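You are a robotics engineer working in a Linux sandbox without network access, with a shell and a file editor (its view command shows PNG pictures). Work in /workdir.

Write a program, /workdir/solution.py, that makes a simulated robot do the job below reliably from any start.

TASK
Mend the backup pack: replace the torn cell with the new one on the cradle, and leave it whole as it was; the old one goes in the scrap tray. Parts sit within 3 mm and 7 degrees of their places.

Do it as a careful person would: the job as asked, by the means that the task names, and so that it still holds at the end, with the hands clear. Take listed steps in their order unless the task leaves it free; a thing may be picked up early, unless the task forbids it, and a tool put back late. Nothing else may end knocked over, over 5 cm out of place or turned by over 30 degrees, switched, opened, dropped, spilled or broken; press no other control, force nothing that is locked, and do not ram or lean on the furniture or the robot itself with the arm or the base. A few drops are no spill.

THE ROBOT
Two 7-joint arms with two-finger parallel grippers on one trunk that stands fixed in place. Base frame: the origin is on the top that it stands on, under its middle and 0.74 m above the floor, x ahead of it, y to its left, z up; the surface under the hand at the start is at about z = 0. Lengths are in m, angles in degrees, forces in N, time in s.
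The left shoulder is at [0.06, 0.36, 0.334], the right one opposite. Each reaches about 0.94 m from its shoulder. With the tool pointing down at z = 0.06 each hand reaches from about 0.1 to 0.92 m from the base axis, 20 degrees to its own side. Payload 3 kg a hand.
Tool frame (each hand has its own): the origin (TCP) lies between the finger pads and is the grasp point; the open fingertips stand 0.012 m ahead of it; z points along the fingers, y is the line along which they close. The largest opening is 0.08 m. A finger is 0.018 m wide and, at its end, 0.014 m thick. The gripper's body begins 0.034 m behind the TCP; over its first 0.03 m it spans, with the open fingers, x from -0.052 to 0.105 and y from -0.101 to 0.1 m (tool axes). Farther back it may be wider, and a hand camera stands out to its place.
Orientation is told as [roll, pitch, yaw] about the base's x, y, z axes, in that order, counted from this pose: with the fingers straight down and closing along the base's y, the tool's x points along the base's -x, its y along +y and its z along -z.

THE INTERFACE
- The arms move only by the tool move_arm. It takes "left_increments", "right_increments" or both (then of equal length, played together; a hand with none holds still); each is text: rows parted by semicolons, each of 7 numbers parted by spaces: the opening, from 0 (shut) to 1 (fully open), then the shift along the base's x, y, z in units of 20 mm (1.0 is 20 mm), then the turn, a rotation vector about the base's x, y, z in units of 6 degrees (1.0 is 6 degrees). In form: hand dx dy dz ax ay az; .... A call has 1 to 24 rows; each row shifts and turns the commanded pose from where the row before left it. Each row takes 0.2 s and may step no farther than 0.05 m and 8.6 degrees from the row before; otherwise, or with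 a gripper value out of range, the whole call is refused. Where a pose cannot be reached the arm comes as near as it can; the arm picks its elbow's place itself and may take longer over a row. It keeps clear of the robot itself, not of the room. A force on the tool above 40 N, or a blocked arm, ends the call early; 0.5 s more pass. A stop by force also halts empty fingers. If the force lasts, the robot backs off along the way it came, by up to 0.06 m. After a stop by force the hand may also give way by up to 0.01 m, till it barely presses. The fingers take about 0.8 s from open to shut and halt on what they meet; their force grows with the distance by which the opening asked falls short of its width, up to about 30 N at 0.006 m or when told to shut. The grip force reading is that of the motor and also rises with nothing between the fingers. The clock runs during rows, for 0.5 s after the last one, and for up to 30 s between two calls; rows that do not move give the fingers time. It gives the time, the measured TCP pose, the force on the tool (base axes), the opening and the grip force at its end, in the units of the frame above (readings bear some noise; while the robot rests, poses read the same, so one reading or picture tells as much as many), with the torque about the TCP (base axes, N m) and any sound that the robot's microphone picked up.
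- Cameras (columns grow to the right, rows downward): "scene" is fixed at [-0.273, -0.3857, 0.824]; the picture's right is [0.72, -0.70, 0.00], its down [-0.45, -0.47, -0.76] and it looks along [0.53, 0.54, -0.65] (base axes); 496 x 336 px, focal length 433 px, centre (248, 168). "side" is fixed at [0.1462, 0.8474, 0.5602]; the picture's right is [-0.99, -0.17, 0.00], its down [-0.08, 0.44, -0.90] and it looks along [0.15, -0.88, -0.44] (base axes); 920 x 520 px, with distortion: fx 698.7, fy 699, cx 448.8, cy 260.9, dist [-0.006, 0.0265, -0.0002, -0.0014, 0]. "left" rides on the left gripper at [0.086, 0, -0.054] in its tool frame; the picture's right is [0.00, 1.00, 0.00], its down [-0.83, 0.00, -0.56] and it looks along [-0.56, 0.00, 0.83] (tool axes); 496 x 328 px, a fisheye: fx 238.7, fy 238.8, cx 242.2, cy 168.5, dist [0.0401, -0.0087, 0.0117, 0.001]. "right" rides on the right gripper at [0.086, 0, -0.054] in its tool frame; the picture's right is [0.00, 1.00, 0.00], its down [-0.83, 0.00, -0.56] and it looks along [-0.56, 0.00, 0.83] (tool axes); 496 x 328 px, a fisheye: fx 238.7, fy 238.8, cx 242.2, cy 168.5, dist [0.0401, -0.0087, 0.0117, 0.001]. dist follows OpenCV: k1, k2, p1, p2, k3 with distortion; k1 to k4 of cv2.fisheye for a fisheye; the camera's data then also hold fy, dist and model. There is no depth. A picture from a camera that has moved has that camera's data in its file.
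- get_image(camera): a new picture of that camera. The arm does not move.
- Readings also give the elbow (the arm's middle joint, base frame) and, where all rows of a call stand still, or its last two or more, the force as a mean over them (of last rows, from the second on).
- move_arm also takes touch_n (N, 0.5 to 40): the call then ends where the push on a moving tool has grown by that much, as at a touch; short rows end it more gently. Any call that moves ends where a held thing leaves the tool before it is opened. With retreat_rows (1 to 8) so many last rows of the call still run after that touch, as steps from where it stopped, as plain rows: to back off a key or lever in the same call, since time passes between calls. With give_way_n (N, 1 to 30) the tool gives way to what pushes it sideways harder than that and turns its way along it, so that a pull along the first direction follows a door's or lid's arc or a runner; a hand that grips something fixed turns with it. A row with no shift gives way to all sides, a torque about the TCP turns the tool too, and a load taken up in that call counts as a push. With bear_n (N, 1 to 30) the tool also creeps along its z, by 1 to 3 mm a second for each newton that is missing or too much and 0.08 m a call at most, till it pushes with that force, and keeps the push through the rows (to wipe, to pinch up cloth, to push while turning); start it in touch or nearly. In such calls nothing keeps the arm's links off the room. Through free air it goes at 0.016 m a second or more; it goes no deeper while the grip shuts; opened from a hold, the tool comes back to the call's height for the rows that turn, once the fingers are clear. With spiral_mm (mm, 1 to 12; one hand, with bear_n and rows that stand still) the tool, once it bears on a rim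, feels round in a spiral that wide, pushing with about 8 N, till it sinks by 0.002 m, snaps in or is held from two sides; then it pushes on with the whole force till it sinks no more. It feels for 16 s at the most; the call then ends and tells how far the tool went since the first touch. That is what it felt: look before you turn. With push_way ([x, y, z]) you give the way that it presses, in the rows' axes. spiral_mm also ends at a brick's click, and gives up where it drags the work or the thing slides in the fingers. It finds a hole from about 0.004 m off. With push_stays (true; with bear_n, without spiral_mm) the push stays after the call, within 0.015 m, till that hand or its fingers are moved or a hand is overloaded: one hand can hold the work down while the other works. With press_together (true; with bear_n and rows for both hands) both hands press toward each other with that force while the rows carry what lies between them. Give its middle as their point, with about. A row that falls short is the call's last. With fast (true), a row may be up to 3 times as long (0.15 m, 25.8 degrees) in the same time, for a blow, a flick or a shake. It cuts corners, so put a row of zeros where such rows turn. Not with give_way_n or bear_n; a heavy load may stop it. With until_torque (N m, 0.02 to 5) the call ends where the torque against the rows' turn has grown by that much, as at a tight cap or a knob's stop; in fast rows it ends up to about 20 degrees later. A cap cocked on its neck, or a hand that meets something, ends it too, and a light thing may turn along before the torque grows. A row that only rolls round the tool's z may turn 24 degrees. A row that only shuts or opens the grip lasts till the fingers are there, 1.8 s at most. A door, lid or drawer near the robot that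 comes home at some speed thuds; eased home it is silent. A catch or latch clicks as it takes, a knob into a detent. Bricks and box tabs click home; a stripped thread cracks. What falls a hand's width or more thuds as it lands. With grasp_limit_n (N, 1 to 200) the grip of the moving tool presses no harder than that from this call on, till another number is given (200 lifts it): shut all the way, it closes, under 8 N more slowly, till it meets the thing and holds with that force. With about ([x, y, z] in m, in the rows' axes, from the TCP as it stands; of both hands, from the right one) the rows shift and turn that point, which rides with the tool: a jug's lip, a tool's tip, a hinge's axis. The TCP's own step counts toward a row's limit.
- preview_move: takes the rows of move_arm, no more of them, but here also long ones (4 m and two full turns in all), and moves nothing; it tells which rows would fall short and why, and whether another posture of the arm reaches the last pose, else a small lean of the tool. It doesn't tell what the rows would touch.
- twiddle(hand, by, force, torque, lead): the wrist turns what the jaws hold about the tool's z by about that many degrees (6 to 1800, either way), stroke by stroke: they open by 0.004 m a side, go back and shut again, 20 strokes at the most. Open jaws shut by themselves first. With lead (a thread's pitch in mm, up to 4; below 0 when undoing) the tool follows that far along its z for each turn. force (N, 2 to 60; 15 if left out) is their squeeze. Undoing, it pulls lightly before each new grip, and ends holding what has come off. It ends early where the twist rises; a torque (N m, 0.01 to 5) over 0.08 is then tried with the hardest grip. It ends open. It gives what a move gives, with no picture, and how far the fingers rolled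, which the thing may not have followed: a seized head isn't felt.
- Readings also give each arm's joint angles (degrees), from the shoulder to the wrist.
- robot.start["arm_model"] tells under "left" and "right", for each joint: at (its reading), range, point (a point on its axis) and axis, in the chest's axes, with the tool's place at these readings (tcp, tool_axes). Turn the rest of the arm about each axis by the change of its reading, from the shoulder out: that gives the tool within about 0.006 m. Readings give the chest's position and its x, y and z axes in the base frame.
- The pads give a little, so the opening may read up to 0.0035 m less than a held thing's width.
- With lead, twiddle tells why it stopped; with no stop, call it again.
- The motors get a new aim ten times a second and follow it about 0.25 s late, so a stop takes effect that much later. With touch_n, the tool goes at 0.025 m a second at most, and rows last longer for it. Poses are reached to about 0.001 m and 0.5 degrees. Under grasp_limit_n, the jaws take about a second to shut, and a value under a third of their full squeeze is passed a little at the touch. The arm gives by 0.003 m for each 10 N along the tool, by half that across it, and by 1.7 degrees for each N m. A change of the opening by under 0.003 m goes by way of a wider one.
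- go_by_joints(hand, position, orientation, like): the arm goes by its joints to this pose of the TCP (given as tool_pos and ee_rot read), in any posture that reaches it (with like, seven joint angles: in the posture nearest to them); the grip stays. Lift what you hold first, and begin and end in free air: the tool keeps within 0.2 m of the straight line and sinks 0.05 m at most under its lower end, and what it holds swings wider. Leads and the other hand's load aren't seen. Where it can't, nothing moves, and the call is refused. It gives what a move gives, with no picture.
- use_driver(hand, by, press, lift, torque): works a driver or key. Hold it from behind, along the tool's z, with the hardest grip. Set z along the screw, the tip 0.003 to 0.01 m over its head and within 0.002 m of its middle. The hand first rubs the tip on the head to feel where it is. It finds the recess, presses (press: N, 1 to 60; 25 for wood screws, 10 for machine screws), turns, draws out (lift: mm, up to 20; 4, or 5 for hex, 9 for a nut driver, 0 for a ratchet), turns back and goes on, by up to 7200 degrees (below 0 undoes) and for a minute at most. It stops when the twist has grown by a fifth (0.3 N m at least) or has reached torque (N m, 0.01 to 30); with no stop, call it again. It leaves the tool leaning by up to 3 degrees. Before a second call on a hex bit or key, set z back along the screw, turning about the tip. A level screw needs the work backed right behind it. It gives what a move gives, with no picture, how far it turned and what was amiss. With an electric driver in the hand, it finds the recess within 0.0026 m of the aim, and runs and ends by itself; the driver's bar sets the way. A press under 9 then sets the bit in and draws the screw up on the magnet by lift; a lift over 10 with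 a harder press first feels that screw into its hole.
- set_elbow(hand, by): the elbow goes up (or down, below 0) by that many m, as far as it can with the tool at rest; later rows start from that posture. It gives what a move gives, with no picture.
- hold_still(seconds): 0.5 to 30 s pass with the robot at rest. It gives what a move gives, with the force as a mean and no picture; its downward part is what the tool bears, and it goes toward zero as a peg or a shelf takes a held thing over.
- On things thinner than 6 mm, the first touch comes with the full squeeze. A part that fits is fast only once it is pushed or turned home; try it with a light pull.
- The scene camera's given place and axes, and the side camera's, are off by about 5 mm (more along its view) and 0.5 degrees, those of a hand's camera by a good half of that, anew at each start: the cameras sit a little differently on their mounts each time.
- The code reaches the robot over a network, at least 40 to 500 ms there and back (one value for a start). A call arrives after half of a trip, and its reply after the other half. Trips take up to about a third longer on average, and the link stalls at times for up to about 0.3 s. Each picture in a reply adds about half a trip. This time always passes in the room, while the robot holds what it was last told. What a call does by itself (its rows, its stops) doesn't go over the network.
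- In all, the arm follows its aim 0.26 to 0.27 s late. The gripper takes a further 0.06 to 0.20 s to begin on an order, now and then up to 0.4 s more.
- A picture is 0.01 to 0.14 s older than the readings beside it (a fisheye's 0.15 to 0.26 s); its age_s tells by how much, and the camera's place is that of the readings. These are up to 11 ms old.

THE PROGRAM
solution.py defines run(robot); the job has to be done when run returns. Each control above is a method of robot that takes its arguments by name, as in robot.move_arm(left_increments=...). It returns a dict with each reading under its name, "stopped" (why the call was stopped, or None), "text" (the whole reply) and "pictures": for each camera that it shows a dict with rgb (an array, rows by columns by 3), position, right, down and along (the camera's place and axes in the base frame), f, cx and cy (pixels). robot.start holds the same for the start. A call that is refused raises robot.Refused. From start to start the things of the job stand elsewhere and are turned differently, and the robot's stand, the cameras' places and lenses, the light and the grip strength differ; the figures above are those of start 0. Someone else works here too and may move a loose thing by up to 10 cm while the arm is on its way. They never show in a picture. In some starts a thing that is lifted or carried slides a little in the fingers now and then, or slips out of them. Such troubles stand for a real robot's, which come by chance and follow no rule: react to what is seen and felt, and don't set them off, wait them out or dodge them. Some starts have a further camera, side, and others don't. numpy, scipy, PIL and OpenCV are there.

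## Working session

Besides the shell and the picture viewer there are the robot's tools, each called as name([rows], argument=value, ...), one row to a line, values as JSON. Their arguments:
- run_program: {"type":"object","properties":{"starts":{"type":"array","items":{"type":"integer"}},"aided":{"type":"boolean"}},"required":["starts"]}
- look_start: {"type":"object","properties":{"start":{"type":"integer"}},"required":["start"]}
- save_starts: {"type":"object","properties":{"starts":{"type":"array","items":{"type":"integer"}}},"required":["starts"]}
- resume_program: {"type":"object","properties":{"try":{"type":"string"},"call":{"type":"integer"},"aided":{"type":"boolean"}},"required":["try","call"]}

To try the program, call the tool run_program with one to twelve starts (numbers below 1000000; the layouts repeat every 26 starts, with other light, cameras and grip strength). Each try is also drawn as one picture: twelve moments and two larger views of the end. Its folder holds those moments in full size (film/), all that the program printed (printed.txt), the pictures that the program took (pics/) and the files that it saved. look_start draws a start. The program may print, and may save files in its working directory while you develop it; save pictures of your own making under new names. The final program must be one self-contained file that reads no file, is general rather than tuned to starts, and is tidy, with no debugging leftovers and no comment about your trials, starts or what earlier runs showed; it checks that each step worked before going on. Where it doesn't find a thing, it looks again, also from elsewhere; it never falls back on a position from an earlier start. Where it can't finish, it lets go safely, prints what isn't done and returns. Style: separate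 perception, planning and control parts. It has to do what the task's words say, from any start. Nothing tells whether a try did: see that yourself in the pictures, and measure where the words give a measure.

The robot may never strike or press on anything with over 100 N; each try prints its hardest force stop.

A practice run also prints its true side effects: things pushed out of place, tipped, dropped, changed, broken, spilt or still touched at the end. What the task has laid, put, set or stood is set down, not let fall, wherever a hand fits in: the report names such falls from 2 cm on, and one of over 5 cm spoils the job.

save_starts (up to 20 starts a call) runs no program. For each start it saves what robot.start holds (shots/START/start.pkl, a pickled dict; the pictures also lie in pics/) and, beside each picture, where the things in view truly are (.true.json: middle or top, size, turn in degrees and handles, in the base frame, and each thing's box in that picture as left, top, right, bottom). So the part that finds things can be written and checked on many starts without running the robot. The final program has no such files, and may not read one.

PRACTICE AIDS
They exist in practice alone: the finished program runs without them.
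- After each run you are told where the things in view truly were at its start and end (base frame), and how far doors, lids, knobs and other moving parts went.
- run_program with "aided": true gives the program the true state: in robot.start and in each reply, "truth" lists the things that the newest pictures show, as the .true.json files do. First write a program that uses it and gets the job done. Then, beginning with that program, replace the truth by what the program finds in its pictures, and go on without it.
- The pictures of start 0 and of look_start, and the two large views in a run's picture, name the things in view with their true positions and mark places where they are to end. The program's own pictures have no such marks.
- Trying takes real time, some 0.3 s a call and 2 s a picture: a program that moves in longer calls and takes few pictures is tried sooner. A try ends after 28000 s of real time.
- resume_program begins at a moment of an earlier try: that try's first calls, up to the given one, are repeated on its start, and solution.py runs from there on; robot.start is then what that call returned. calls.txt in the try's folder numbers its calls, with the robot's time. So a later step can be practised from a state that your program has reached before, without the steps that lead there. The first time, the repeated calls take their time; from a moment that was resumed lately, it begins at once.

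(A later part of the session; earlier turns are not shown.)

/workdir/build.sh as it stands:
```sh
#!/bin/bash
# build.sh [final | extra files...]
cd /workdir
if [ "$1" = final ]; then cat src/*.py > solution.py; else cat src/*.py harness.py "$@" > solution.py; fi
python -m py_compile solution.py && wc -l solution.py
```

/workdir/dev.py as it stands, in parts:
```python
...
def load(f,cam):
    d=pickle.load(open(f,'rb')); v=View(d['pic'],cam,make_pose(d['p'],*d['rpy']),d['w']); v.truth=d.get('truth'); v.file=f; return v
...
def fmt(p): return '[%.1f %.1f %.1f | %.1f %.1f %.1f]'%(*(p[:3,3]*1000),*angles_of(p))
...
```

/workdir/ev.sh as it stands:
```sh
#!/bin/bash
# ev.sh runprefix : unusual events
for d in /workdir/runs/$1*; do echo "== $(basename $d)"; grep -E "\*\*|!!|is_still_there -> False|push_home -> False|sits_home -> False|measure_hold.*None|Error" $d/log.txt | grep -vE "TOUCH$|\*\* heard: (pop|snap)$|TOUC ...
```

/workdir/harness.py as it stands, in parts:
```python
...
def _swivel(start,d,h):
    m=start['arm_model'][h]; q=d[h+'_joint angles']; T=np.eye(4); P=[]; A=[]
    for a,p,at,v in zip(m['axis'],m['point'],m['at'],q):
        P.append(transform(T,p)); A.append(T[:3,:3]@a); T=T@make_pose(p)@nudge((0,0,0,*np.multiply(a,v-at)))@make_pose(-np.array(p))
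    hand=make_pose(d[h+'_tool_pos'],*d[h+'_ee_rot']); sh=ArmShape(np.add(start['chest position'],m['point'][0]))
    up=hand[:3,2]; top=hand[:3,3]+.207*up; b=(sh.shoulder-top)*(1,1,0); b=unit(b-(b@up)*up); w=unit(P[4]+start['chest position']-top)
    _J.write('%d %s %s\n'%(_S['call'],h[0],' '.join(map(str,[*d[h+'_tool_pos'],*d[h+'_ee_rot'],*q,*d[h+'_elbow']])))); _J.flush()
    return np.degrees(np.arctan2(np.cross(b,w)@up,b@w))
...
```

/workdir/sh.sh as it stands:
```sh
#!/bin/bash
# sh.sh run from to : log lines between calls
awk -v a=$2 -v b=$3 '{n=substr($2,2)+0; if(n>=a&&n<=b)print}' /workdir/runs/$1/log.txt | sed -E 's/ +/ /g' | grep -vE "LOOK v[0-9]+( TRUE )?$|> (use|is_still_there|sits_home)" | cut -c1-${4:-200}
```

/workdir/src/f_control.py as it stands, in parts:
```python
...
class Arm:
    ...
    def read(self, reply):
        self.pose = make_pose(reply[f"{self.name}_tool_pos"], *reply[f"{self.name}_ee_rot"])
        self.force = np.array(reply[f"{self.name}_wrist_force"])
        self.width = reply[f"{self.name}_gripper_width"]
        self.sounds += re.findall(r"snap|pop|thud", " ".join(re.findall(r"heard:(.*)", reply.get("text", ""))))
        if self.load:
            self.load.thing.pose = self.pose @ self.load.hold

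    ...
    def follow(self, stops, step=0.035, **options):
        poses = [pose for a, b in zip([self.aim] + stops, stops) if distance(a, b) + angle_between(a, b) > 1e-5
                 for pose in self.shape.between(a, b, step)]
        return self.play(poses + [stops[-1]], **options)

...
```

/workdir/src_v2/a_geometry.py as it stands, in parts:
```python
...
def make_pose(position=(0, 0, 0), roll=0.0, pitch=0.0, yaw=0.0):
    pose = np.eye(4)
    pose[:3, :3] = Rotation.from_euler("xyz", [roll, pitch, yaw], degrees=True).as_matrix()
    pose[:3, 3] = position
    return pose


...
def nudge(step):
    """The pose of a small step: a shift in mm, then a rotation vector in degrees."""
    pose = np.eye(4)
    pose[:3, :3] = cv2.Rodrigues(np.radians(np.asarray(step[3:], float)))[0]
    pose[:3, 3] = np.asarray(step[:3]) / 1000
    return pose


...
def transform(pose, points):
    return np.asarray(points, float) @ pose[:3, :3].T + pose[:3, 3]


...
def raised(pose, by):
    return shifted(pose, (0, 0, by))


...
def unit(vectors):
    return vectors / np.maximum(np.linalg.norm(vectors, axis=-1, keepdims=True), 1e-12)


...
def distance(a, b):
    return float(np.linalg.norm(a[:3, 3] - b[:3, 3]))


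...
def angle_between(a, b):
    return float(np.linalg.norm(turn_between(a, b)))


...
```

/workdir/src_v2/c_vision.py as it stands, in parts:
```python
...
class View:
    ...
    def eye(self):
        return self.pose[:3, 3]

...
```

run_program(starts=[11,17,14,0,5,6,8,21,22,23,24,25], aided=true)

```text
start 11: the program ran to its end; ended at 636 s after 383 calls; force stops 0; side effects: none; picture: runs/013_start11/film.png
truly, at the start (base frame, m): cell middle [0.135, 0.129, 0.017], turned -88.0 degrees; pack lid middle [0.248, 0.02, 0.049], turned -90.0 degrees; scrap top [0.203, -0.2, 0.004], turned -90.0 degrees; pack leaflet middle [0.468, 0.106, 0.133], turned -99.0 degrees; scrap tray middle [0.203, -0.2, 0.013], turned -90.0 degrees
truly, at the end (base frame, m): cell middle [0.248, 0.068, 0.017], turned -90.0 degrees; cell middle [0.249, 0.036, 0.017], turned -90.0 degrees; cell middle [0.247, 0.005, 0.017], turned -90.0 degrees; cell middle [0.248, -0.027, 0.017], turned -90.0 degrees; cell clip middle [0.226, 0.02, 0.032], turned -90.0 degrees; cell clip middle [0.27, 0.02, 0.032], turned -90.0 degrees; protection board middle [0.248, 0.02, 0.05], turned -90.0 degrees; pack lid middle [0.248, 0.02, 0.049], turned -90.0 degrees; torn cell middle [0.201, -0.197, 0.013], turned -90.0 degrees; scrap top [0.203, -0.2, 0.004], turned -90.0 degrees; pack leaflet middle [0.468, 0.106, 0.133], turned -99.0 degrees; cradle middle [0.135, 0.129, 0.008], turned -88.0 degrees; scrap tray middle [0.203, -0.2, 0.013], turned -90.0 degrees
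Trying again: the new cell slipped out of the fingers.
The new cell is in, the pack is closed and the torn cell lies in the scrap tray.

start 17: the program ran to its end; ended at 270 s after 177 calls; force stops 1, the hardest at 40 N; side effects: none; picture: runs/013_start17/film.png
truly, at the start (base frame, m): cell middle [0.095, 0.12, 0.017], turned -112.0 degrees; pack lid middle [0.248, -0.03, 0.049], turned -90.0 degrees; scrap top [0.203, -0.25, 0.004], turned -90.0 degrees; pack leaflet middle [0.438, 0.058, 0.133], turned -94.0 degrees; thumb nut middle [0.383, -0.49, 0.007], turned -90.0 degrees; thumb nut middle [0.383, -0.555, 0.007], turned -90.0 degrees; lower holder middle [0.308, -0.525, 0.043], turned -90.0 degrees; scrap tray middle [0.203, -0.25, 0.013], turned -90.0 degrees; module cell middle [0.203, -0.488, 0.037], turned 51.0 degrees; module cell middle [0.203, -0.526, 0.037], turned -43.0 degrees; module cell middle [0.163, -0.488, 0.037], turned -90.0 degrees; module cell middle [0.203, -0.564, 0.037], turned 145.0 degrees
truly, at the end (base frame, m): cell middle [0.248, 0.018, 0.017], turned -90.0 degrees; cell middle [0.248, -0.014, 0.017], turned -90.0 degrees; cell middle [0.095, 0.12, 0.017], turned -112.0 degrees; cell middle [0.248, -0.078, 0.017], turned -90.0 degrees; cell clip middle [0.461, -0.261, 0.006], turned -90.0 degrees; cell clip middle [0.491, -0.359, 0.006], turned 180.0 degrees; protection board middle [0.4, -0.26, 0.009], turned -90.0 degrees; pack lid middle [0.251, 0.2, 0.035], turned -90.0 degrees; torn cell middle [0.248, -0.046, 0.017], turned -90.0 degrees; scrap top [0.203, -0.25, 0.004], turned -90.0 degrees; pack leaflet middle [0.478, 0.063, 0.133], turned -85.0 degrees
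Trying again: the hand fell short of where it was sent.
Stopped: the right arm can't swing round. Not done: put the torn cell in the scrap tray; fit the new cell; fit the far clip; fit the near clip; fit the board; fit the lid.

start 14: the program ran to its end; ended at 517 s after 349 calls; force stops 0; side effects: none; picture: runs/013_start14/film.png
truly, at the start (base frame, m): cell middle [0.279, 0.281, 0.017], turned -106.0 degrees; pack lid middle [0.298, 0.02, 0.049], turned -90.0 degrees; scrap top [0.253, -0.2, 0.004], turned -90.0 degrees; pack leaflet middle [0.512, -0.047, 0.133], turned -77.0 degrees; cradle middle [0.28, 0.282, 0.008], turned -106.0 degrees; thumb nut middle [0.433, -0.44, 0.007], turned -90.0 degrees
truly, at the end (base frame, m): cell middle [0.298, 0.068, 0.017], turned -90.0 degrees; cell middle [0.298, 0.036, 0.017], turned -90.0 degrees; cell middle [0.298, 0.004, 0.017], turned -90.0 degrees; cell middle [0.297, -0.028, 0.017], turned -90.0 degrees; cell clip middle [0.276, 0.02, 0.032], turned -90.0 degrees; cell clip middle [0.32, 0.02, 0.032], turned -90.0 degrees; protection board middle [0.298, 0.02, 0.05], turned -90.0 degrees; pack lid middle [0.298, 0.02, 0.049], turned -90.0 degrees; torn cell middle [0.254, -0.199, 0.013], turned -90.0 degrees; scrap top [0.253, -0.2, 0.004], turned -90.0 degrees; pack leaflet middle [0.521, -0.053, 0.133], turned -79.0 degrees; scrap tray middle [0.253, -0.2, 0.013], turned -90.0 degrees; cradle middle [0.28, 0.282, 0.008], turned -106.0 degrees
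The new cell is in, the pack is closed and the torn cell lies in the scrap tray.

start 0: the program ran to its end; ended at 264 s after 154 calls; force stops 0; side effects: none; picture: runs/013_start0/film.png
truly, at the start (base frame, m): cell middle [0.157, 0.165, 0.017], turned -99.0 degrees; pack lid middle [0.298, 0.02, 0.049], turned -90.0 degrees; scrap top [0.253, -0.2, 0.004], turned -90.0 degrees; pack leaflet middle [0.537, 0.116, 0.133], turned -97.0 degrees; scrap tray middle [0.253, -0.2, 0.013], turned -90.0 degrees; thumb nut middle [0.433, -0.44, 0.007], turned -90.0 degrees
truly, at the end (base frame, m): cell middle [0.298, 0.068, 0.017], turned -90.0 degrees; cell middle [0.298, 0.036, 0.017], turned -90.0 degrees; cell middle [0.157, 0.165, 0.017], turned -99.0 degrees; cell middle [0.298, -0.028, 0.017], turned -90.0 degrees; cell clip middle [0.386, -0.138, 0.006], turned -90.0 degrees; cell clip middle [0.32, 0.02, 0.034], turned -90.0 degrees; protection board middle [0.192, 0.018, 0.009], turned -90.0 degrees; pack lid middle [0.31, 0.26, 0.035], turned -90.0 degrees; torn cell middle [0.298, 0.004, 0.017], turned -90.0 degrees; scrap top [0.253, -0.2, 0.004], turned -90.0 degrees; pack leaflet middle [0.537, 0.116, 0.133], turned -97.0 degrees; cradle middle [0.158, 0.165, 0.008], turned -99.0 degrees; scrap tray middle [0.253, -0.2, 0.013], turned -90.0 degrees
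Trying again: there is no place for the far clip.
Trying again: there is no place for the far clip.
Trying again: there is no place for the far clip.
Trying again: there is no place for the far clip.
Trying again: there is no place for the far clip.
Trying again: there is no place for the far clip.
Trying again: there is no place for the far clip.
Trying again: there is no place for the far clip.
Trying again: there is no place for the far clip.
Trying again: there is no place for the far clip.
Trying again: there is no place for the far clip.
Trying again: there is no place for the far clip.
Stopped: there is no place for the far clip. Not done: take off the far clip; find the torn cell; put the torn cell in the scrap tray; fit the new cell; fit the far clip; fit the near clip; fit the board; fit the lid.

start 5: the program ran to its end; ended at 644 s after 396 calls; force stops 0; side effects: none; picture: runs/013_start5/film.png
truly, at the start (base frame, m): cell middle [0.138, 0.226, 0.017], turned -58.0 degrees; pack lid middle [0.298, 0.02, 0.049], turned -90.0 degrees; scrap top [0.253, -0.2, 0.004], turned -90.0 degrees; pack leaflet middle [0.523, -0.044, 0.133], turned -106.0 degrees; thumb nut middle [0.433, -0.44, 0.007], turned -90.0 degrees; scrap tray middle [0.253, -0.2, 0.013], turned -90.0 degrees; thumb nut middle [0.433, -0.505, 0.007], turned -90.0 degrees; lower holder middle [0.358, -0.475, 0.043], turned -90.0 degrees
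truly, at the end (base frame, m): cell middle [0.298, 0.068, 0.017], turned -90.0 degrees; cell middle [0.298, 0.035, 0.017], turned -90.0 degrees; cell middle [0.297, 0.004, 0.017], turned -89.0 degrees; cell middle [0.299, -0.028, 0.017], turned -90.0 degrees; cell clip middle [0.32, 0.02, 0.032], turned -90.0 degrees; protection board middle [0.298, 0.02, 0.05], turned -90.0 degrees; pack lid middle [0.298, 0.02, 0.049], turned -90.0 degrees; torn cell middle [0.251, -0.201, 0.013], turned -90.0 degrees; scrap top [0.253, -0.2, 0.004], turned -90.0 degrees; pack leaflet middle [0.523, -0.044, 0.133], turned -106.0 degrees; scrap tray middle [0.253, -0.2, 0.013], turned -90.0 degrees; cradle middle [0.138, 0.226, 0.008], turned -58.0 degrees
The new cell is in, the pack is closed and the torn cell lies in the scrap tray.

start 6: the program ran to its end; ended at 688 s after 447 calls; force stops 0; side effects: none; picture: runs/013_start6/film.png
truly, at the start (base frame, m): cell middle [0.105, 0.186, 0.017], turned -69.0 degrees; pack lid middle [0.298, 0.02, 0.049], turned -90.0 degrees; scrap top [0.253, -0.2, 0.004], turned -90.0 degrees; pack leaflet middle [0.509, -0.033, 0.133], turned -89.0 degrees; thumb nut middle [0.433, -0.44, 0.007], turned -90.0 degrees
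truly, at the end (base frame, m): cell middle [0.298, 0.068, 0.017], turned -90.0 degrees; cell middle [0.298, 0.036, 0.017], turned -91.0 degrees; cell middle [0.298, 0.004, 0.017], turned -90.0 degrees; cell middle [0.299, -0.028, 0.017], turned -90.0 degrees; cell clip middle [0.276, 0.02, 0.032], turned -90.0 degrees; protection board middle [0.298, 0.02, 0.05], turned -90.0 degrees; pack lid middle [0.298, 0.02, 0.049], turned -90.0 degrees; torn cell middle [0.253, -0.2, 0.013], turned -90.0 degrees; scrap top [0.253, -0.2, 0.004], turned -90.0 degrees; pack leaflet middle [0.509, -0.033, 0.133], turned -89.0 degrees; scrap tray middle [0.253, -0.2, 0.013], turned -90.0 degrees; cradle middle [0.105, 0.187, 0.008], turned -69.0 degrees
The new cell is in, the pack is closed and the torn cell lies in the scrap tray.

start 8: the program ran to its end; ended at 866 s after 521 calls; force stops 0; side effects: none; picture: runs/013_start8/film.png
truly, at the start (base frame, m): cell middle [0.197, 0.249, 0.017], turned -106.0 degrees; pack lid middle [0.348, 0.02, 0.049], turned -90.0 degrees; scrap top [0.303, -0.2, 0.004], turned -90.0 degrees; pack leaflet middle [0.521, -0.007, 0.133], turned -89.0 degrees
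truly, at the end (base frame, m): cell middle [0.348, 0.068, 0.017], turned -90.0 degrees; cell middle [0.349, 0.036, 0.017], turned -90.0 degrees; cell middle [0.348, 0.004, 0.017], turned -90.0 degrees; cell clip middle [0.295, 0.22, 0.006], turned -90.0 degrees; cell clip middle [0.295, 0.339, 0.006], turned -121.0 degrees; protection board middle [0.351, 0.247, 0.009], turned -90.0 degrees; pack lid middle [0.19, 0.041, 0.035], turned -90.0 degrees; torn cell middle [0.317, -0.201, 0.013], turned -90.0 degrees; scrap top [0.303, -0.2, 0.004], turned -90.0 degrees; cradle middle [0.196, 0.249, 0.008], turned -106.0 degrees; suction cup middle [0.288, 0.583, 0.018], turned -90.0 degrees; gland nut middle [0.23, 0.583, 0.015], turned -90.0 degrees; cup board middle [0.258, 0.655, 0.007], turned -90.0 degrees; pack leaflet middle [0.521, -0.007, 0.133], turned -89.0 degrees
Stopped: the far clip doesn't stay where it is put. Not done: fit the far clip; fit the near clip; fit the board; fit the lid.

start 21: the program ran to its end; ended at 577 s after 368 calls; force stops 0; side effects: none; picture: runs/013_start21/film.png
truly, at the start (base frame, m): cell middle [0.149, 0.069, 0.017], turned -62.0 degrees; pack lid middle [0.348, -0.03, 0.049], turned -90.0 degrees; scrap top [0.303, -0.25, 0.004], turned -90.0 degrees; pack leaflet middle [0.554, -0.128, 0.133], turned -91.0 degrees; thumb nut middle [0.483, -0.49, 0.007], turned -90.0 degrees; module cell middle [0.303, -0.488, 0.037], turned 51.0 degrees; lower holder middle [0.408, -0.525, 0.043], turned -90.0 degrees; scrap tray middle [0.303, -0.25, 0.013], turned -90.0 degrees; thumb nut middle [0.483, -0.555, 0.007], turned -90.0 degrees; module cell middle [0.303, -0.526, 0.037], turned -43.0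 degrees; module cell middle [0.263, -0.488, 0.037], turned -90.0 degrees
truly, at the end (base frame, m): cell middle [0.348, 0.018, 0.017], turned -90.0 degrees; cell middle [0.348, -0.013, 0.017], turned -90.0 degrees; cell middle [0.348, -0.046, 0.017], turned -90.0 degrees; cell middle [0.348, -0.078, 0.017], turned -90.0 degrees; protection board middle [0.348, -0.03, 0.05], turned -90.0 degrees; pack lid middle [0.348, -0.03, 0.049], turned -90.0 degrees; torn cell middle [0.304, -0.252, 0.013], turned -89.0 degrees; scrap top [0.303, -0.25, 0.004], turned -90.0 degrees; pack leaflet middle [0.554, -0.128, 0.133], turned -91.0 degrees; scrap tray middle [0.303, -0.25, 0.013], turned -90.0 degrees; cradle middle [0.149, 0.07, 0.008], turned -62.0 degrees
The new cell is in, the pack is closed and the torn cell lies in the scrap tray.

start 22: the program ran to its end; ended at 491 s after 362 calls; force stops 0; side effects: none; picture: runs/013_start22/film.png
truly, at the start (base frame, m): cell middle [0.207, 0.262, 0.017], turned -54.0 degrees; pack lid middle [0.348, 0.07, 0.049], turned -90.0 degrees; scrap top [0.303, -0.15, 0.004], turned -90.0 degrees; pack leaflet middle [0.567, 0.156, 0.133], turned -96.0 degrees; cradle middle [0.207, 0.263, 0.008], turned -54.0 degrees; thumb nut middle [0.483, -0.39, 0.007], turned -90.0 degrees
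truly, at the end (base frame, m): cell middle [0.347, 0.054, 0.017], turned -90.0 degrees; pack lid middle [0.348, 0.07, 0.049], turned -90.0 degrees; torn cell middle [0.317, -0.15, 0.013], turned -134.0 degrees; scrap top [0.303, -0.15, 0.004], turned -90.0 degrees; pack leaflet middle [0.567, 0.156, 0.133], turned -96.0 degrees; scrap tray middle [0.303, -0.15, 0.013], turned -90.0 degrees; cradle middle [0.207, 0.263, 0.008], turned -54.0 degrees
The new cell is in, the pack is closed and the torn cell lies in the scrap tray.

start 23: the program ran to its end; ended at 527 s after 376 calls; force stops 0; side effects: none; picture: runs/013_start23/film.png
truly, at the start (base frame, m): cell middle [0.211, 0.077, 0.017], turned -104.0 degrees; pack lid middle [0.348, -0.03, 0.049], turned -90.0 degrees; scrap top [0.303, -0.25, 0.004], turned -90.0 degrees; pack leaflet middle [0.552, -0.127, 0.133], turned -89.0 degrees; scrap tray middle [0.303, -0.25, 0.013], turned -90.0 degrees; module cell middle [0.303, -0.488, 0.037], turned 51.0 degrees; thumb nut middle [0.483, -0.49, 0.007], turned -90.0 degrees; module cell middle [0.263, -0.488, 0.037], turned -90.0 degrees; module cell middle [0.303, -0.526, 0.037], turned -43.0 degrees; cradle middle [0.211, 0.078, 0.008], turned -104.0 degrees; lower holder middle [0.408, -0.525, 0.043], turned -90.0 degrees; module cell middle [0.263, -0.526, 0.037], turned 4.0 degrees; thumb nut middle [0.483, -0.555, 0.007], turned -90.0 degrees; module cell middle [0.303, -0.564, 0.037], turned 145.0 degrees
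truly, at the end (base frame, m): cell middle [0.348, 0.018, 0.017], turned -90.0 degrees; cell middle [0.347, -0.014, 0.017], turned -90.0 degrees; cell middle [0.349, -0.047, 0.017], turned -90.0 degrees; cell middle [0.348, -0.078, 0.017], turned -90.0 degrees; cell clip middle [0.326, -0.03, 0.032], turned -90.0 degrees; protection board middle [0.348, -0.03, 0.05], turned -90.0 degrees; pack lid middle [0.348, -0.03, 0.049], turned -90.0 degrees; torn cell middle [0.299, -0.249, 0.013], turned -90.0 degrees; scrap top [0.303, -0.25, 0.004], turned -90.0 degrees; pack leaflet middle [0.552, -0.127, 0.133], turned -89.0 degrees; cradle middle [0.211, 0.078, 0.008], turned -104.0 degrees; scrap tray middle [0.303, -0.25, 0.013], turned -90.0 degrees
Trying again: the near clip slipped out of the fingers.
The new cell is in, the pack is closed and the torn cell lies in the scrap tray.

start 24: the program ran to its end; ended at 263 s after 135 calls; force stops 0; side effects: none; picture: runs/013_start24/film.png
truly, at the start (base frame, m): cell middle [0.207, 0.173, 0.017], turned -96.0 degrees; pack lid middle [0.348, 0.07, 0.049], turned -90.0 degrees; scrap top [0.303, -0.15, 0.004], turned -90.0 degrees; pack leaflet middle [0.576, 0.049, 0.133], turned -106.0 degrees; thumb nut middle [0.483, -0.39, 0.007], turned -90.0 degrees; thumb nut middle [0.483, -0.455, 0.007], turned -90.0 degrees; lower holder middle [0.408, -0.425, 0.043], turned -90.0 degrees; suction cup middle [0.288, 0.633, 0.018], turned -90.0 degrees; scrap tray middle [0.303, -0.15, 0.013], turned -90.0 degrees
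truly, at the end (base frame, m): cell middle [0.348, 0.118, 0.017], turned -90.0 degrees; cell middle [0.348, 0.086, 0.017], turned -90.0 degrees; cell middle [0.207, 0.173, 0.017], turned -96.0 degrees; cell middle [0.348, 0.022, 0.017], turned -90.0 degrees; cell clip middle [0.326, 0.07, 0.034], turned -90.0 degrees; cell clip middle [0.37, 0.07, 0.032], turned -90.0 degrees; protection board middle [0.206, 0.02, 0.009], turned -90.0 degrees; pack lid middle [0.433, 0.302, 0.035], turned -90.0 degrees; torn cell middle [0.348, 0.054, 0.017], turned -90.0 degrees; scrap top [0.303, -0.15, 0.004], turned -90.0 degrees; pack leaflet middle [0.576, 0.049, 0.133], turned -106.0 degrees; cradle middle [0.207, 0.174, 0.008], turned -96.0 degrees; scrap tray middle [0.303, -0.15, 0.013], turned -90.0 degrees
Trying again: there is no place for the near clip.
Trying again: there is no place for the near clip.
Trying again: there is no place for the near clip.
Trying again: there is no place for the near clip.
Trying again: there is no place for the near clip.
Trying again: there is no place for the near clip.
Trying again: there is no place for the near clip.
Trying again: there is no place for the near clip.
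Trying again: there is no place for the near clip.
Trying again: there is no place for the near clip.
Trying again: there is no place for the near clip.
Trying again: there is no place for the near clip.
Stopped: there is no place for the near clip. Not done: take off the near clip; take off the far clip; find the torn cell; put the torn cell in the scrap tray; fit the new cell; fit the far clip; fit the near clip; fit the board; fit the lid.

start 25: the program ran to its end; ended at 551 s after 365 calls; force stops 0; side effects: none; picture: runs/013_start25/film.png
truly, at the start (base frame, m): cell middle [0.266, 0.364, 0.017], turned -59.0 degrees; pack lid middle [0.298, 0.12, 0.049], turned -90.0 degrees; scrap top [0.253, -0.1, 0.004], turned -90.0 degrees; pack leaflet middle [0.51, 0.245, 0.133], turned -86.0 degrees; scrap tray middle [0.253, -0.1, 0.013], turned -90.0 degrees; cradle middle [0.265, 0.365, 0.008], turned -59.0 degrees
truly, at the end (base frame, m): cell middle [0.297, 0.104, 0.017], turned -90.0 degrees; pack lid middle [0.298, 0.12, 0.049], turned -90.0 degrees; torn cell middle [0.251, -0.099, 0.013], turned 150.0 degrees; scrap top [0.253, -0.1, 0.004], turned -90.0 degrees; pack leaflet middle [0.51, 0.245, 0.133], turned -86.0 degrees; scrap tray middle [0.253, -0.1, 0.013], turned -90.0 degrees; cradle middle [0.265, 0.365, 0.008], turned -59.0 degrees
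The new cell is in, the pack is closed and the torn cell lies in the scrap tray.
```

```bash
cd /workdir && ./ev.sh 013 7 210; grep -c preview runs/013_*/log.txt | tr '\n' ' '
```

```text
== 013_start0
 195.3 #135 !! Mishap in set_aside: there is no place for the far clip
 200.4 #136 !! Mishap in set_aside: there is no place for the far clip
 204.2 #137 !! Mishap in set_aside: there is no place for the far clip
 208.0 #138 !! Mishap in set_aside: there is no place for the far clip
 211.8 #139 !! Mishap in set_aside: there is no place for the far clip
 215.4 #140 !! Mishap in set_aside: there is no place for the far clip
 219.5 #141 !! Mishap in set_aside: there is no place for the far clip
== 013_start11
 381.4 #219 !! Mishap in seat: the new cell slipped out of the fingers
 382.4 #220 . r n5 p[247.7, 1.4, 86.8] F[-0.6, -0.5, 0.8] w0.0 s7 ** stopped in row 1 (right hand): the held thing left the tool
== 013_start14
 366.5 #237 . r n7 T p[475.5, 261.0, 13.4] F[-0.6, -0.1, 0.1] w25.7 s14 ** the right wrist leant on something, up to 5 N
== 013_start17
 191.1 #122 . r n8 T p[460.7, -259.4, 18.4] F[0.3, -0.2, -0.2] w11.1 s-31 ** the right forearm leant on something, up to 5 N
 221.9 #141 . r n9 p[521.0, -277.8, 84.0] F[0.3, 0.2, 0.3] w10.9 s-27 ** the right forearm leant on something, up to 23 N | heard: thud | stopped in row 9 (right hand): the arm was blocked (forearm on something
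 221.9 #141 !! Mishap in park: the hand fell short of where it was sent
 228.5 #148 . r n8 p[518.5, -278.0, 63.5] F[-0.7, -0.6, 1.1] w79.9 s-34 ** the right forearm leant on something, up to 5 N
 231.5 #151 . r n3 p[520.1, -278.5, 36.1] F[-0.4, 0.4, 0.0] w26.2 s-38 ** the right forearm leant on something, up to 8 N
 233.6 #152 . r n7 T p[520.1, -279.0, 14.8] F[0.2, 0.0, 2.6] w26.1 s-42 ** the right forearm leant on something, up to 7 N
 267.9 #175 . r n1 p[516.9, -188.3, 380.6] F[0.5, -0.2, -0.2] w79.5 s-17 ** the right wrist leant on something, up to 64 N | hardest press of base, trunk or arm so far: 48 N | stopped (right hand): the force on
== 013_start21
== 013_start22
== 013_start23
 181.8 #119 !! Mishap in park: the near clip slipped out of the fingers
 182.6 #120 . r n7 p[235.0, -24.0, 61.2] F[-0.9, 0.5, 0.1] w0.1 s2 ** stopped in row 1 (right hand): the held thing left the tool
== 013_start24
 190.0 #116 !! Mishap in set_aside: there is no place for the near clip
 195.5 #117 !! Mishap in set_aside: there is no place for the near clip
 199.5 #118 !! Mishap in set_aside: there is no place for the near clip
 203.6 #119 !! Mishap in set_aside: there is no place for the near clip
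 207.7 #120 !! Mishap in set_aside: there is no place for the near clip
 211.7 #121 !! Mishap in set_aside: there is no place for the near clip
 215.9 #122 !! Mishap in set_aside: there is no place for the near clip
== 013_start25
== 013_start5
== 013_start6
 468.3 #296 = is_still_there -> False
== 013_start8
 862.9 #520 !! GiveUp in move: the far clip doesn't stay where it is put
 865.5 #521 . r n15 p[294.2, 338.7, 224.7] F[0.5, 0.6, 0.4] w25.2 s14 ** right hand out of reach, approached as far as the arm can: row 9 (row 9: the arm would meet the other arm; short by 0.011 m and 0.0 degre
runs/013_start0/log.txt:0 runs/013_start11/log.txt:0 runs/013_start14/log.txt:0 runs/013_start17/log.txt:0 runs/013_start21/log.txt:0 runs/013_start22/log.txt:0 runs/013_start23/log.txt:0 runs/013_start24/log.txt:0 runs/013_start25/log.txt:0 runs/013_start5/log.txt:6 runs/013_start6/log.txt:0 runs/013_start8/log.txt:0 
```

```bash
cd /workdir && cat > t13.py <<'E'
from dev import *
st=pickle.load(open('shots/0/start.pkl','rb')); CH=np.array([0,0,.334])
def fk(h,q):
    m=st['arm_model'][h]; T=np.eye(4); P=[]; A=[]
    for a,p,at,v in zip(m['axis'],m['point'],m['at'],q):
        P.append(transform(T,p)); A.append(T[:3,:3]@a); T=T@make_pose(p)@nudge((0,0,0,*np.multiply(a,v-at)))@make_pose(-np.array(p))
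    return np.array(P)+CH,np.array(A),transform(T,m['tcp'])+CH
def data(pat):
    D=[]
    for f in sorted(glob.glob(f'runs/{pat}/joints.txt')):
        for l in open(f):
            c,h,*v=l.split(); v=np.array(v,float); h={'l':'left','r':'right'}[h]; hand=make_pose(v[:3],*v[3:6]); q=v[6:13]; P,A,t=fk(h,q); sh=P[0]
            up=hand[:3,2]; top=hand[:3,3]+.207*up; b=(sh-top)*(1,1,0); b=unit(b-(b@up)*up); w=unit(P[4]-top)
            D.append(dict(run=f.split('/')[1],call=int(c),h=h,hand=hand,q=q,P=P,A=A,s=np.degrees(np.arctan2(np.cross(b,w)@up,b@w)),r=np.linalg.norm((top-sh)[:2])))
    return D
if __name__=='__main__':
    D=data('013*'); pickle.dump(D,open('v/D.pkl','wb'))
    last=None
    for d in D:
        if d['run']=='013_start17' and d['h']=='right' and (last is None or distance(last,d['hand'])>.03 or angle_between(last,d['hand'])>10):
            print(d['call'],fmt(d['hand']),d['q'].round().astype(int),'s%.0f r%.2f'%(d['s'],d['r'])); last=d['hand']
    R=[d for d in D if d['h']=='right' and d['hand'][2,3]<.2]
    for lo in np.arange(.3,.8,.05):
        s=[d['s'] for d in R if lo<=d['r']<lo+.05]
        if s: print('%.2f'%lo,len(s),np.percentile(s,[0,5,50,95,100]).round())
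E
python t13.py
```

```text
2 [469.2 -304.9 421.2 | 0.0 0.0 0.0] [  4 -26   3 132   1  74   6] s-1 r0.41
4 [445.9 -644.9 419.9 | 0.0 0.1 -36.7] [-35 -14  -1 122   0  73   1] s-0 r0.48
5 [137.8 -833.4 420.2 | 0.0 0.0 -80.9] [-82 -15   1 122   0  73   0] s-0 r0.48
6 [-215.1 -753.1 419.9 | 0.1 0.2 -125.1] [-121  -14   -4  122   -1   73    1] s1 r0.48
30 [224.7 -810.8 420.2 | 0.1 0.0 -70.0] [-70 -14   0 122   0  73   0] s-0 r0.48
31 [522.9 -484.8 419.6 | 0.1 -0.0 -15.2] [-19 -15   4 122   1  73  -1] s-1 r0.48
32 [426.9 -52.2 420.2 | 0.1 -0.1 40.1] [ 39 -15   1 122   0  73   0] s-0 r0.48
34 [420.5 -60.0 360.0 | 0.0 30.2 -0.1] [ 33   1   0 112  16  93  30] s-7 r0.55
37 [361.0 159.9 350.2 | -0.3 32.1 14.8] [ 45  26  11  80  16 100  40] s-3 r0.68
40 [247.4 -25.8 149.4 | -0.1 10.0 -0.1] [ 46  -5  13 155  17  36  45] s-11 r0.40
43 [247.3 -25.1 149.1 | -0.3 -0.1 90.0] [ 50  -7  12 159   3  28 -31] s-2 r0.38
46 [247.8 -26.2 148.9 | 0.1 10.3 175.1] [ 52  -8  10 161 -21  24 -95] s14 r0.37
49 [155.5 151.2 149.1 | -0.1 26.7 13.8] [ 60  19  14 123  22  56  44] s-16 r0.57
50 [147.5 165.8 132.6 | -0.2 28.1 0.2] [ 60  20  15 124  30  49  51] s-21 r0.56
53 [146.7 76.5 133.7 | -0.1 28.1 0.2] [ 56   9  15 140  34  46  44] s-26 r0.47
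57 [250.4 -31.1 128.4 | -0.1 0.1 89.5] [ 51  -4   9 160   1  24 -30] s-1 r0.38
62 [248.7 -29.0 80.3 | -0.1 0.1 89.5] [ 51   6   9 159  -4  14 -26] s3 r0.38
66 [248.5 -29.1 124.1 | -0.1 0.1 89.5] [ 50  -3  10 160   1  23 -30] s-1 r0.38
70 [252.7 199.5 116.2 | 0.0 0.4 89.9] [ 62  26   9 118  -7  37 -14] s4 r0.59
73 [250.3 201.0 72.8 | -0.0 0.3 89.9] [ 63  31   8 117  -8  32 -13] s5 r0.59
77 [250.7 200.3 115.1 | -0.0 0.3 89.9] [ 61  26  10 118  -7  37 -14] s5 r0.59
79 [301.0 15.3 132.5 | -0.2 28.1 -0.1] [ 50  12   0 134  26  55  32] s-20 r0.51
82 [301.3 -74.9 132.6 | -0.2 28.1 -0.1] [ 45   4  -3 146  23  54  25] s-19 r0.44
86 [250.3 -31.9 108.1 | -0.0 0.1 89.6] [ 54   0   6 160   0  20 -30] s0 r0.38
90 [247.7 -29.6 58.7 | 0.0 0.1 89.1] [ 58  11   2 158  -2  10 -27] s1 r0.38
93 [247.5 -29.9 104.5 | 0.0 0.1 89.0] [ 58   1   3 160   0  19 -28] s0 r0.38
97 [403.2 -261.2 67.9 | 0.0 0.1 89.1] [ 40   8 -21 163  14  11 -83] s-10 r0.36
100 [399.7 -259.9 26.3 | 0.0 0.1 89.5] [ 29  17  -6 160  27   3 -93] s-20 r0.35
104 [399.7 -260.0 67.7 | 0.0 0.1 89.5] [ 40   7 -20 163  14  10 -83] s-10 r0.35
107 [229.3 -31.5 90.4 | -0.1 0.1 89.6] [ 62   3   1 161  -1  16 -26] s0 r0.37
111 [226.1 -29.1 39.9 | -0.1 0.1 89.1] [ 62  14   1 159  -3   6 -24] s2 r0.37
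114 [225.6 -28.7 86.3 | -0.1 0.1 89.1] [ 61   4   2 161  -1  15 -25] s1 r0.37
118 [463.5 -261.0 261.4 | -0.1 -2.5 89.5] [ 46 -21 -33 149 -12  49 -67] s10 r0.41
119 [463.1 -261.3 64.8 | -0.1 -2.5 89.5] [  48   16  -28  151   35   17 -103] s-25 r0.41
122 [460.7 -259.4 18.4 | -0.2 0.4 89.5] [  42   25  -19  148   42   11 -106] s-31 r0.41
126 [460.1 -259.6 62.9 | -0.2 0.4 89.5] [ 51  16 -31 152  29  16 -96] s-21 r0.41
129 [273.7 -33.2 90.2 | -0.1 0.1 89.4] [ 72   6 -14 158   4  17 -36] s-3 r0.39
133 [269.5 -28.8 40.1 | -0.2 0.0 89.4] [ 70  16  -9 155  16   9 -43] s-11 r0.39
136 [270.0 -29.4 85.8 | -0.1 0.1 89.4] [ 75   7 -16 157   6  16 -36] s-4 r0.39
140 [519.7 -278.6 261.5 | -0.1 -2.6 89.9] [ 60 -14 -50 140 -10  49 -72] s9 r0.46
141 [521.0 -277.8 84.0 | -0.1 -2.7 89.9] [  55   21  -40  141   38   26 -108] s-27 r0.47
142 [522.1 -278.1 130.6 | -0.1 -2.7 89.8] [ 61  12 -49 143  24  30 -98] s-17 r0.47
144 [521.2 -252.2 150.8 | -0.1 12.0 89.6] [ 76  14 -59 140   0  36 -72] s-0 r0.49
148 [518.5 -278.0 63.5 | -4.9 -1.8 89.2] [  50   23  -33  143   46   17 -113] s-33 r0.45
152 [520.1 -279.0 14.8 | -4.8 -1.7 89.3] [  40   31  -22  139   56   13 -122] s-42 r0.45
155 [519.9 -279.1 60.3 | -5.0 -2.2 89.3] [  48   23  -31  143   47   17 -114] s-35 r0.45
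159 [489.7 -360.0 62.8 | -0.1 -2.8 0.3] [ 61  27 -51 147  58  23 -42] s-42 r0.42
162 [490.0 -359.9 20.6 | 0.1 -3.5 -0.2] [ 53  34 -41 143  72  21 -52] s-52 r0.42
166 [490.0 -359.4 65.6 | 0.1 -3.5 -0.2] [ 61  26 -50 147  59  22 -42] s-42 r0.42
168 [248.5 67.6 116.3 | -0.2 28.1 89.9] [132  44 -65 122  30  69 -44] s-21 r0.56
169 [248.0 66.8 83.4 | -0.2 27.9 89.8] [127  45 -58 122  30  64 -42] s-21 r0.56
172 [247.7 -24.2 83.0 | -0.2 27.9 89.8] [136  38 -66 140  28  55 -46] s-20 r0.47
174 [247.4 -23.2 420.1 | -0.2 27.9 89.8] [ 156   58 -117  118   24  107  -67] s-40 r0.47
175 [516.9 -188.3 380.6 | -18.0 32.6 20.6] [ 94  34 -82  99   7 104 -21] s-17 r0.60
0.30 34 [-18. -17.  -0.  51.  53.]
0.35 182 [-21. -14.   3.  54.  71.]
0.40 668 [-53. -16.   5.  26.  45.]
0.45 287 [-27. -15.   6.  27.  36.]
0.50 363 [-23. -14.   6.  16.  21.]
0.55 68 [-23. -20.  -7.  11.  18.]
0.60 49 [-18. -17.  11.  17.  17.]
0.65 138 [-15. -10.   7.  15.  23.]
0.70 245 [-16.  -4.  17.  21.  22.]
0.75 50 [-8. -6.  3.  6.  7.]
```

```bash
cd /workdir && cat > probe2.py <<'E'

def _run(robot):
    a=Arm(robot,'right')
    def show(t):
        d=robot.last; print(t,np.round(d['right_joint angles']).astype(int),d['right_elbow'],np.round(np.array(d['right_tool_pos'])*1000,1),'s%.0f'%_swivel(robot.start if 'arm_model' in robot.start else _ST,d,'right'),d['clock'],d['stopped'])
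    for by in (0.1,0.1):
        a.read(robot.set_elbow(hand='right',by=by)); show('elbow')
    print(robot.last['text'][-300:])
    a.opening=0
    a.follow([raised(a.aim,-.04)]); show('down')
    a.follow([raised(a.aim,.26)]); show('up')
    a.follow([make_pose((.27,-.03,.3),yaw=0)]); show('across')
    a.read(robot.set_elbow(hand='right',by=.1)); show('elbow')
    a.follow([make_pose((.27,-.03,.12),yaw=0)]); show('down')
    a.follow([make_pose((.25,-.03,.12),yaw=170)]); show('turn')
    a.read(robot.set_elbow(hand='right',by=.02)); show('elbow')
    a.follow([make_pose((.25,-.03,.12),0,25,170)]); show('tilt')
    a.read(robot.set_elbow(hand='right',by=.02)); show('elbow')
E
./build.sh probe2.py
```

```text
1614 solution.py
```

resume_program(try="013_start17", call=119)

```text
start 17: the program ran to its end; ended at 207 s after 11 calls; force stops 0; side effects: pk clip is still touched; picture: runs/014_start17/film.png
truly, at the start (base frame, m): cell middle [0.095, 0.12, 0.017], turned -112.0 degrees; pack lid middle [0.248, -0.03, 0.049], turned -90.0 degrees; scrap top [0.203, -0.25, 0.004], turned -90.0 degrees; pack leaflet middle [0.438, 0.058, 0.133], turned -94.0 degrees; thumb nut middle [0.383, -0.49, 0.007], turned -90.0 degrees; thumb nut middle [0.383, -0.555, 0.007], turned -90.0 degrees; lower holder middle [0.308, -0.525, 0.043], turned -90.0 degrees; scrap tray middle [0.203, -0.25, 0.013], turned -90.0 degrees; module cell middle [0.203, -0.488, 0.037], turned 51.0 degrees; module cell middle [0.203, -0.526, 0.037], turned -43.0 degrees; module cell middle [0.163, -0.488, 0.037], turned -90.0 degrees; module cell middle [0.203, -0.564, 0.037], turned 145.0 degrees
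truly, at the end (base frame, m): cell middle [0.248, 0.018, 0.017], turned -90.0 degrees; cell middle [0.248, -0.014, 0.017], turned -90.0 degrees; cell middle [0.095, 0.12, 0.017], turned -112.0 degrees; cell middle [0.248, -0.078, 0.017], turned -90.0 degrees; cell clip middle [0.255, -0.03, 0.111], turned -10.0 degrees; cell clip middle [0.27, -0.03, 0.032], turned -90.0 degrees; protection board middle [0.4, -0.26, 0.009], turned -90.0 degrees; pack lid middle [0.251, 0.2, 0.035], turned -90.0 degrees; torn cell middle [0.248, -0.046, 0.017], turned -90.0 degrees; scrap top [0.203, -0.25, 0.004], turned -90.0 degrees; pack leaflet middle [0.443, 0.061, 0.133], turned -93.0 degrees; cradle middle [0.095, 0.121, 0.008], turned -112.0 degrees; scrap tray middle [0.203, -0.25, 0.013], turned -90.0 degrees
elbow [  48   16  -28  151   35   17 -103] [0.1918, -0.2718, 0.6196] [ 463.2 -261.4   65.2] s-25 187.6 None
elbow [  48   16  -28  151   35   17 -103] [0.1918, -0.2718, 0.6196] [ 463.2 -261.4   65.2] s-25 188.5 None
ight_gripper_force: 27.7
right_joint angles: [47.8, 15.6, -28.3, 151.1, 34.8, 17.1, -102.6]
right_elbow: [0.1918, -0.2718, 0.6196]
right hand out of reach, approached as far as the arm can: row 1
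chest position: [0.0001, -0.0001, 0.334]
chest axes: [[1.0, 0.0, 0.0], [0.0, 1.0, 0.0], [0.0, 0.0, 1.0]]
down [  40   23  -18  148   46   13 -112] [0.2295, -0.2508, 0.5948] [ 463.5 -260.7   25.3] s-34 189.8 None
up [ 50 -24 -36 147 -15  53 -65] [0.0519, -0.4442, 0.6464] [ 462.8 -261.2  285.2] s12 192.2 None
across [ 48 -26   9 150   5  56  54] [0.0036, -0.399, 0.6525] [270.  -30.  299.6] s-4 195.4 None
elbow [ 48 -26   9 150   5  56  54] [0.0036, -0.399, 0.6525] [270.2 -30.2 299.5] s-4 196.3 None
down [ 45   0  13 158   0  22  58] [0.1058, -0.2929, 0.6523] [269.5 -29.6 119. ] s0 198.4 None
turn [  46   -2   14  160    1   22 -110] [0.0945, -0.291, 0.6503] [250.4 -29.4 119.3] s-1 203.6 None
elbow [  46   -2   14  160    1   22 -110] [0.0945, -0.291, 0.6503] [250.4 -29.5 119.2] s-1 204.5 None
tilt [ 43  -1  19 158 -59  27 -54] [0.0973, -0.2908, 0.6513] [250.5 -29.1 119.1] s43 206.1 None
elbow [ 44  -1  19 158 -59  28 -53] [0.0927, -0.2924, 0.6508] [250.4 -29.2 118.9] s43 207.1 None
```

```bash
cd /workdir && ./sh.sh 013_start24 108 116 190; ./sh.sh 013_start0 133 135 190; echo; grep -n "move(far clip" runs/013_start8/log.txt; awk '/move\(far clip/{f++} f==2' runs/013_start8/log.txt | sed -E 's/ +/ /g' | grep -E "choose|measure|> " | cut -c1-170 | head -22
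```

```text
 179.8 #108 . r n3 p[324.5, 66.3, 92.0] r[0.1, 0.1, 90.0] F[-1.3, 0.3, 0.2] w26.1 s7 
 181.4 #109 . r n4 p[325.4, 73.8, 60.5] r[0.1, 0.1, 90.0] F[-0.5, -0.8, -0.3] w26.1 s9 
 182.3 #110 . r n1 p[326.6, 70.8, 61.7] r[0.1, 0.1, 90.0] F[-0.1, -0.2, 0.5] w26.1 s8 
 183.2 #111 . r n1 p[326.4, 70.8, 61.5] r[0.1, 0.1, 90.0] F[-0.2, -0.4, 0.3] w26.1 s9 
 185.4 #112 . r n7 T p[326.0, 71.9, 38.6] r[0.1, 0.1, 90.0] F[-0.2, -0.3, 0.0] w26.1 s10 
 186.9 #113 . r n3 p[326.5, 72.3, 38.6] r[0.1, 0.1, 90.1] F[-2.2, 0.3, 0.0] w11.4 s10 ** heard: pop
 188.7 #114 . r n5 p[326.5, 71.6, 55.1] r[0.1, 0.1, 90.0] F[-0.2, 0.6, -0.9] w11.4 s9 
 190.0 #115 . r n3 p[325.1, 72.4, 85.5] r[0.1, 0.2, 90.0] F[0.1, 0.3, -0.5] w11.4 s8 
 190.0 #116 LOOK v21 TRUE cell clip [0.325, 0.07, 0.079] y-90.0 t0
 190.0 #116 fit (v21) near clip n=50 [325.0 69.7 87.7|0.1 1.4 90.0] share 0.90 like 1.00
 190.0 #116 = measure_hold(v21, near clip, [-2.0 0.0 1.4|-0.0 -0.1 0.0]) -> [-2.7 0.1 2.2|0.0 1.2 -0.0]
 190.0 #116 > set_aside(near clip, ([265.0 40.0 13.3|0.0 0.0 89.9],[430.0 80.0 13.3|0.0 0.0 89.9],[430.0 100.0 13.3|0.0 0.0 89.9],[430.0 60.0 13.3|0.0 0.0 89.9],[265.0 20.0 13.3|0.0 0.0 89.9
 190.0 #116 !! Mishap in set_aside: there is no place for the near clip
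 193.9 #133 . r n5 p[320.9, 19.7, 55.4] r[0.0, 0.0, 89.6] F[-0.9, 0.2, 0.1] w11.1 s8 ** heard: pop
 195.3 #134 . r n4 p[320.5, 20.1, 85.5] r[0.0, 0.0, 89.6] F[0.4, 0.7, -0.2] w11.1 s6 
 195.3 #135 LOOK v24 TRUE cell clip [0.32, 0.021, 0.079] y-90.0 t0
 195.3 #135 fit (v24) far clip n=50 [320.1 20.6 87.8|0.0 0.9 89.2] share 0.81 like 1.00
 195.3 #135 = measure_hold(v24, far clip, [0.6 0.0 0.9|-0.0 -0.0 0.0]) -> [0.5 0.4 2.3|0.0 0.9 -0.4]
 195.3 #135 > set_aside(far clip, ([445.0 -200.0 13.3|0.0 0.0 89.4],[385.0 40.0 13.3|0.0 0.0 89.4],[385.0 60.0 13.3|0.0 0.0 89.4],[385.0 80.0 13.3|0.0 0.0 89.4],[400.0 80.0 13.3|0.0 0.0 89.4
 195.3 #135 !! Mishap in set_aside: there is no place for the far clip

175: 222.5 #123 > move(far clip, ., .)
341: 407.0 #233 > move(far clip, ., .)
 407.0 #233 > move(far clip, ., .)
 407.0 #233 > pick_up(far clip, .)
 407.0 #233 > use(right)
 407.0 #234 = choose_grip(far clip, ([369.9 20.0 40.0|0.0 0.0 89.9],[370.1 20.0 40.0|2.0 0.0 89.9],[369.6 20.0 40.0|-2.0 -0.0 89.9],[370.4 20.0 40.0|4.0 0.0 89.9],[369.3 
 412.0 #236 > is_still_there(far clip)
 412.0 #237 = is_still_there -> True
 423.8 #244 = measure_hold(v45, far clip, [-0.6 0.0 -0.9|-0.0 -0.0 -0.0]) -> [0.2 0.6 0.2|-0.1 0.9 -0.2]
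 423.8 #244 > set_aside(far clip, ([369.9 20.0 40.0|0.0 0.0 89.9],[370.1 20.0 40.0|2.0 0.0 89.9],[369.6 20.0 40.0|-2.0 -0.0 89.9],[370.4 20.0 40.0|4.0 0.0 89.9],[369.3 20
 423.8 #245 > park([295.0 340.0 13.3|0.0 0.0 59.9])
 428.6 #247 > set_down([295.0 340.0 13.3|0.0 0.0 59.9])
 428.6 #248 = measure_hold(v46, far clip, [0.2 0.6 0.2|-0.1 0.9 -0.2]) -> [0.1 0.6 0.1|-0.1 1.0 -0.2]
 441.5 #254 = park -> True
 441.5 #254 > find_again(far clip)
 445.9 #257 = search((v47), far clip, [0.0133 0.0213 0.0393 0.0553], (8,8,8,10,10,5), [294.7 340.0 13.3|0.0 0.0 60.2], (near clip)) -> [294.3 339.3 13.7|0.2 -0.6 60.3]
 445.9 #257 = search_anyhow((v47), far clip, [294.7 340.0 13.3|0.0 0.0 60.2], (near clip)) -> [294.4 339.5 13.3|0.0 0.0 60.4]
 445.9 #257 > pick_up(far clip, .)
 445.9 #257 > use(right)
 445.9 #258 = choose_grip(far clip, ([369.9 20.0 40.0|0.0 0.0 89.9],[370.1 20.0 40.0|2.0 0.0 89.9],[369.6 20.0 40.0|-2.0 -0.0 89.9],[370.4 20.0 40.0|4.0 0.0 89.9],[369.3 
 451.8 #260 > is_still_there(far clip)
 451.8 #261 = is_still_there -> True
 463.5 #268 = measure_hold(v49, far clip, [-0.4 0.0 -0.5|0.0 0.2 -0.0]) -> [-0.7 0.6 0.3|0.0 1.1 -0.2]
 463.5 #268 > set_aside(far clip, ([369.9 20.0 40.0|0.0 0.0 89.9],[370.1 20.0 40.0|2.0 0.0 89.9],[369.6 20.0 40.0|-2.0 -0.0 89.9],[370.4 20.0 40.0|4.0 0.0 89.9],[369.3 20
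```

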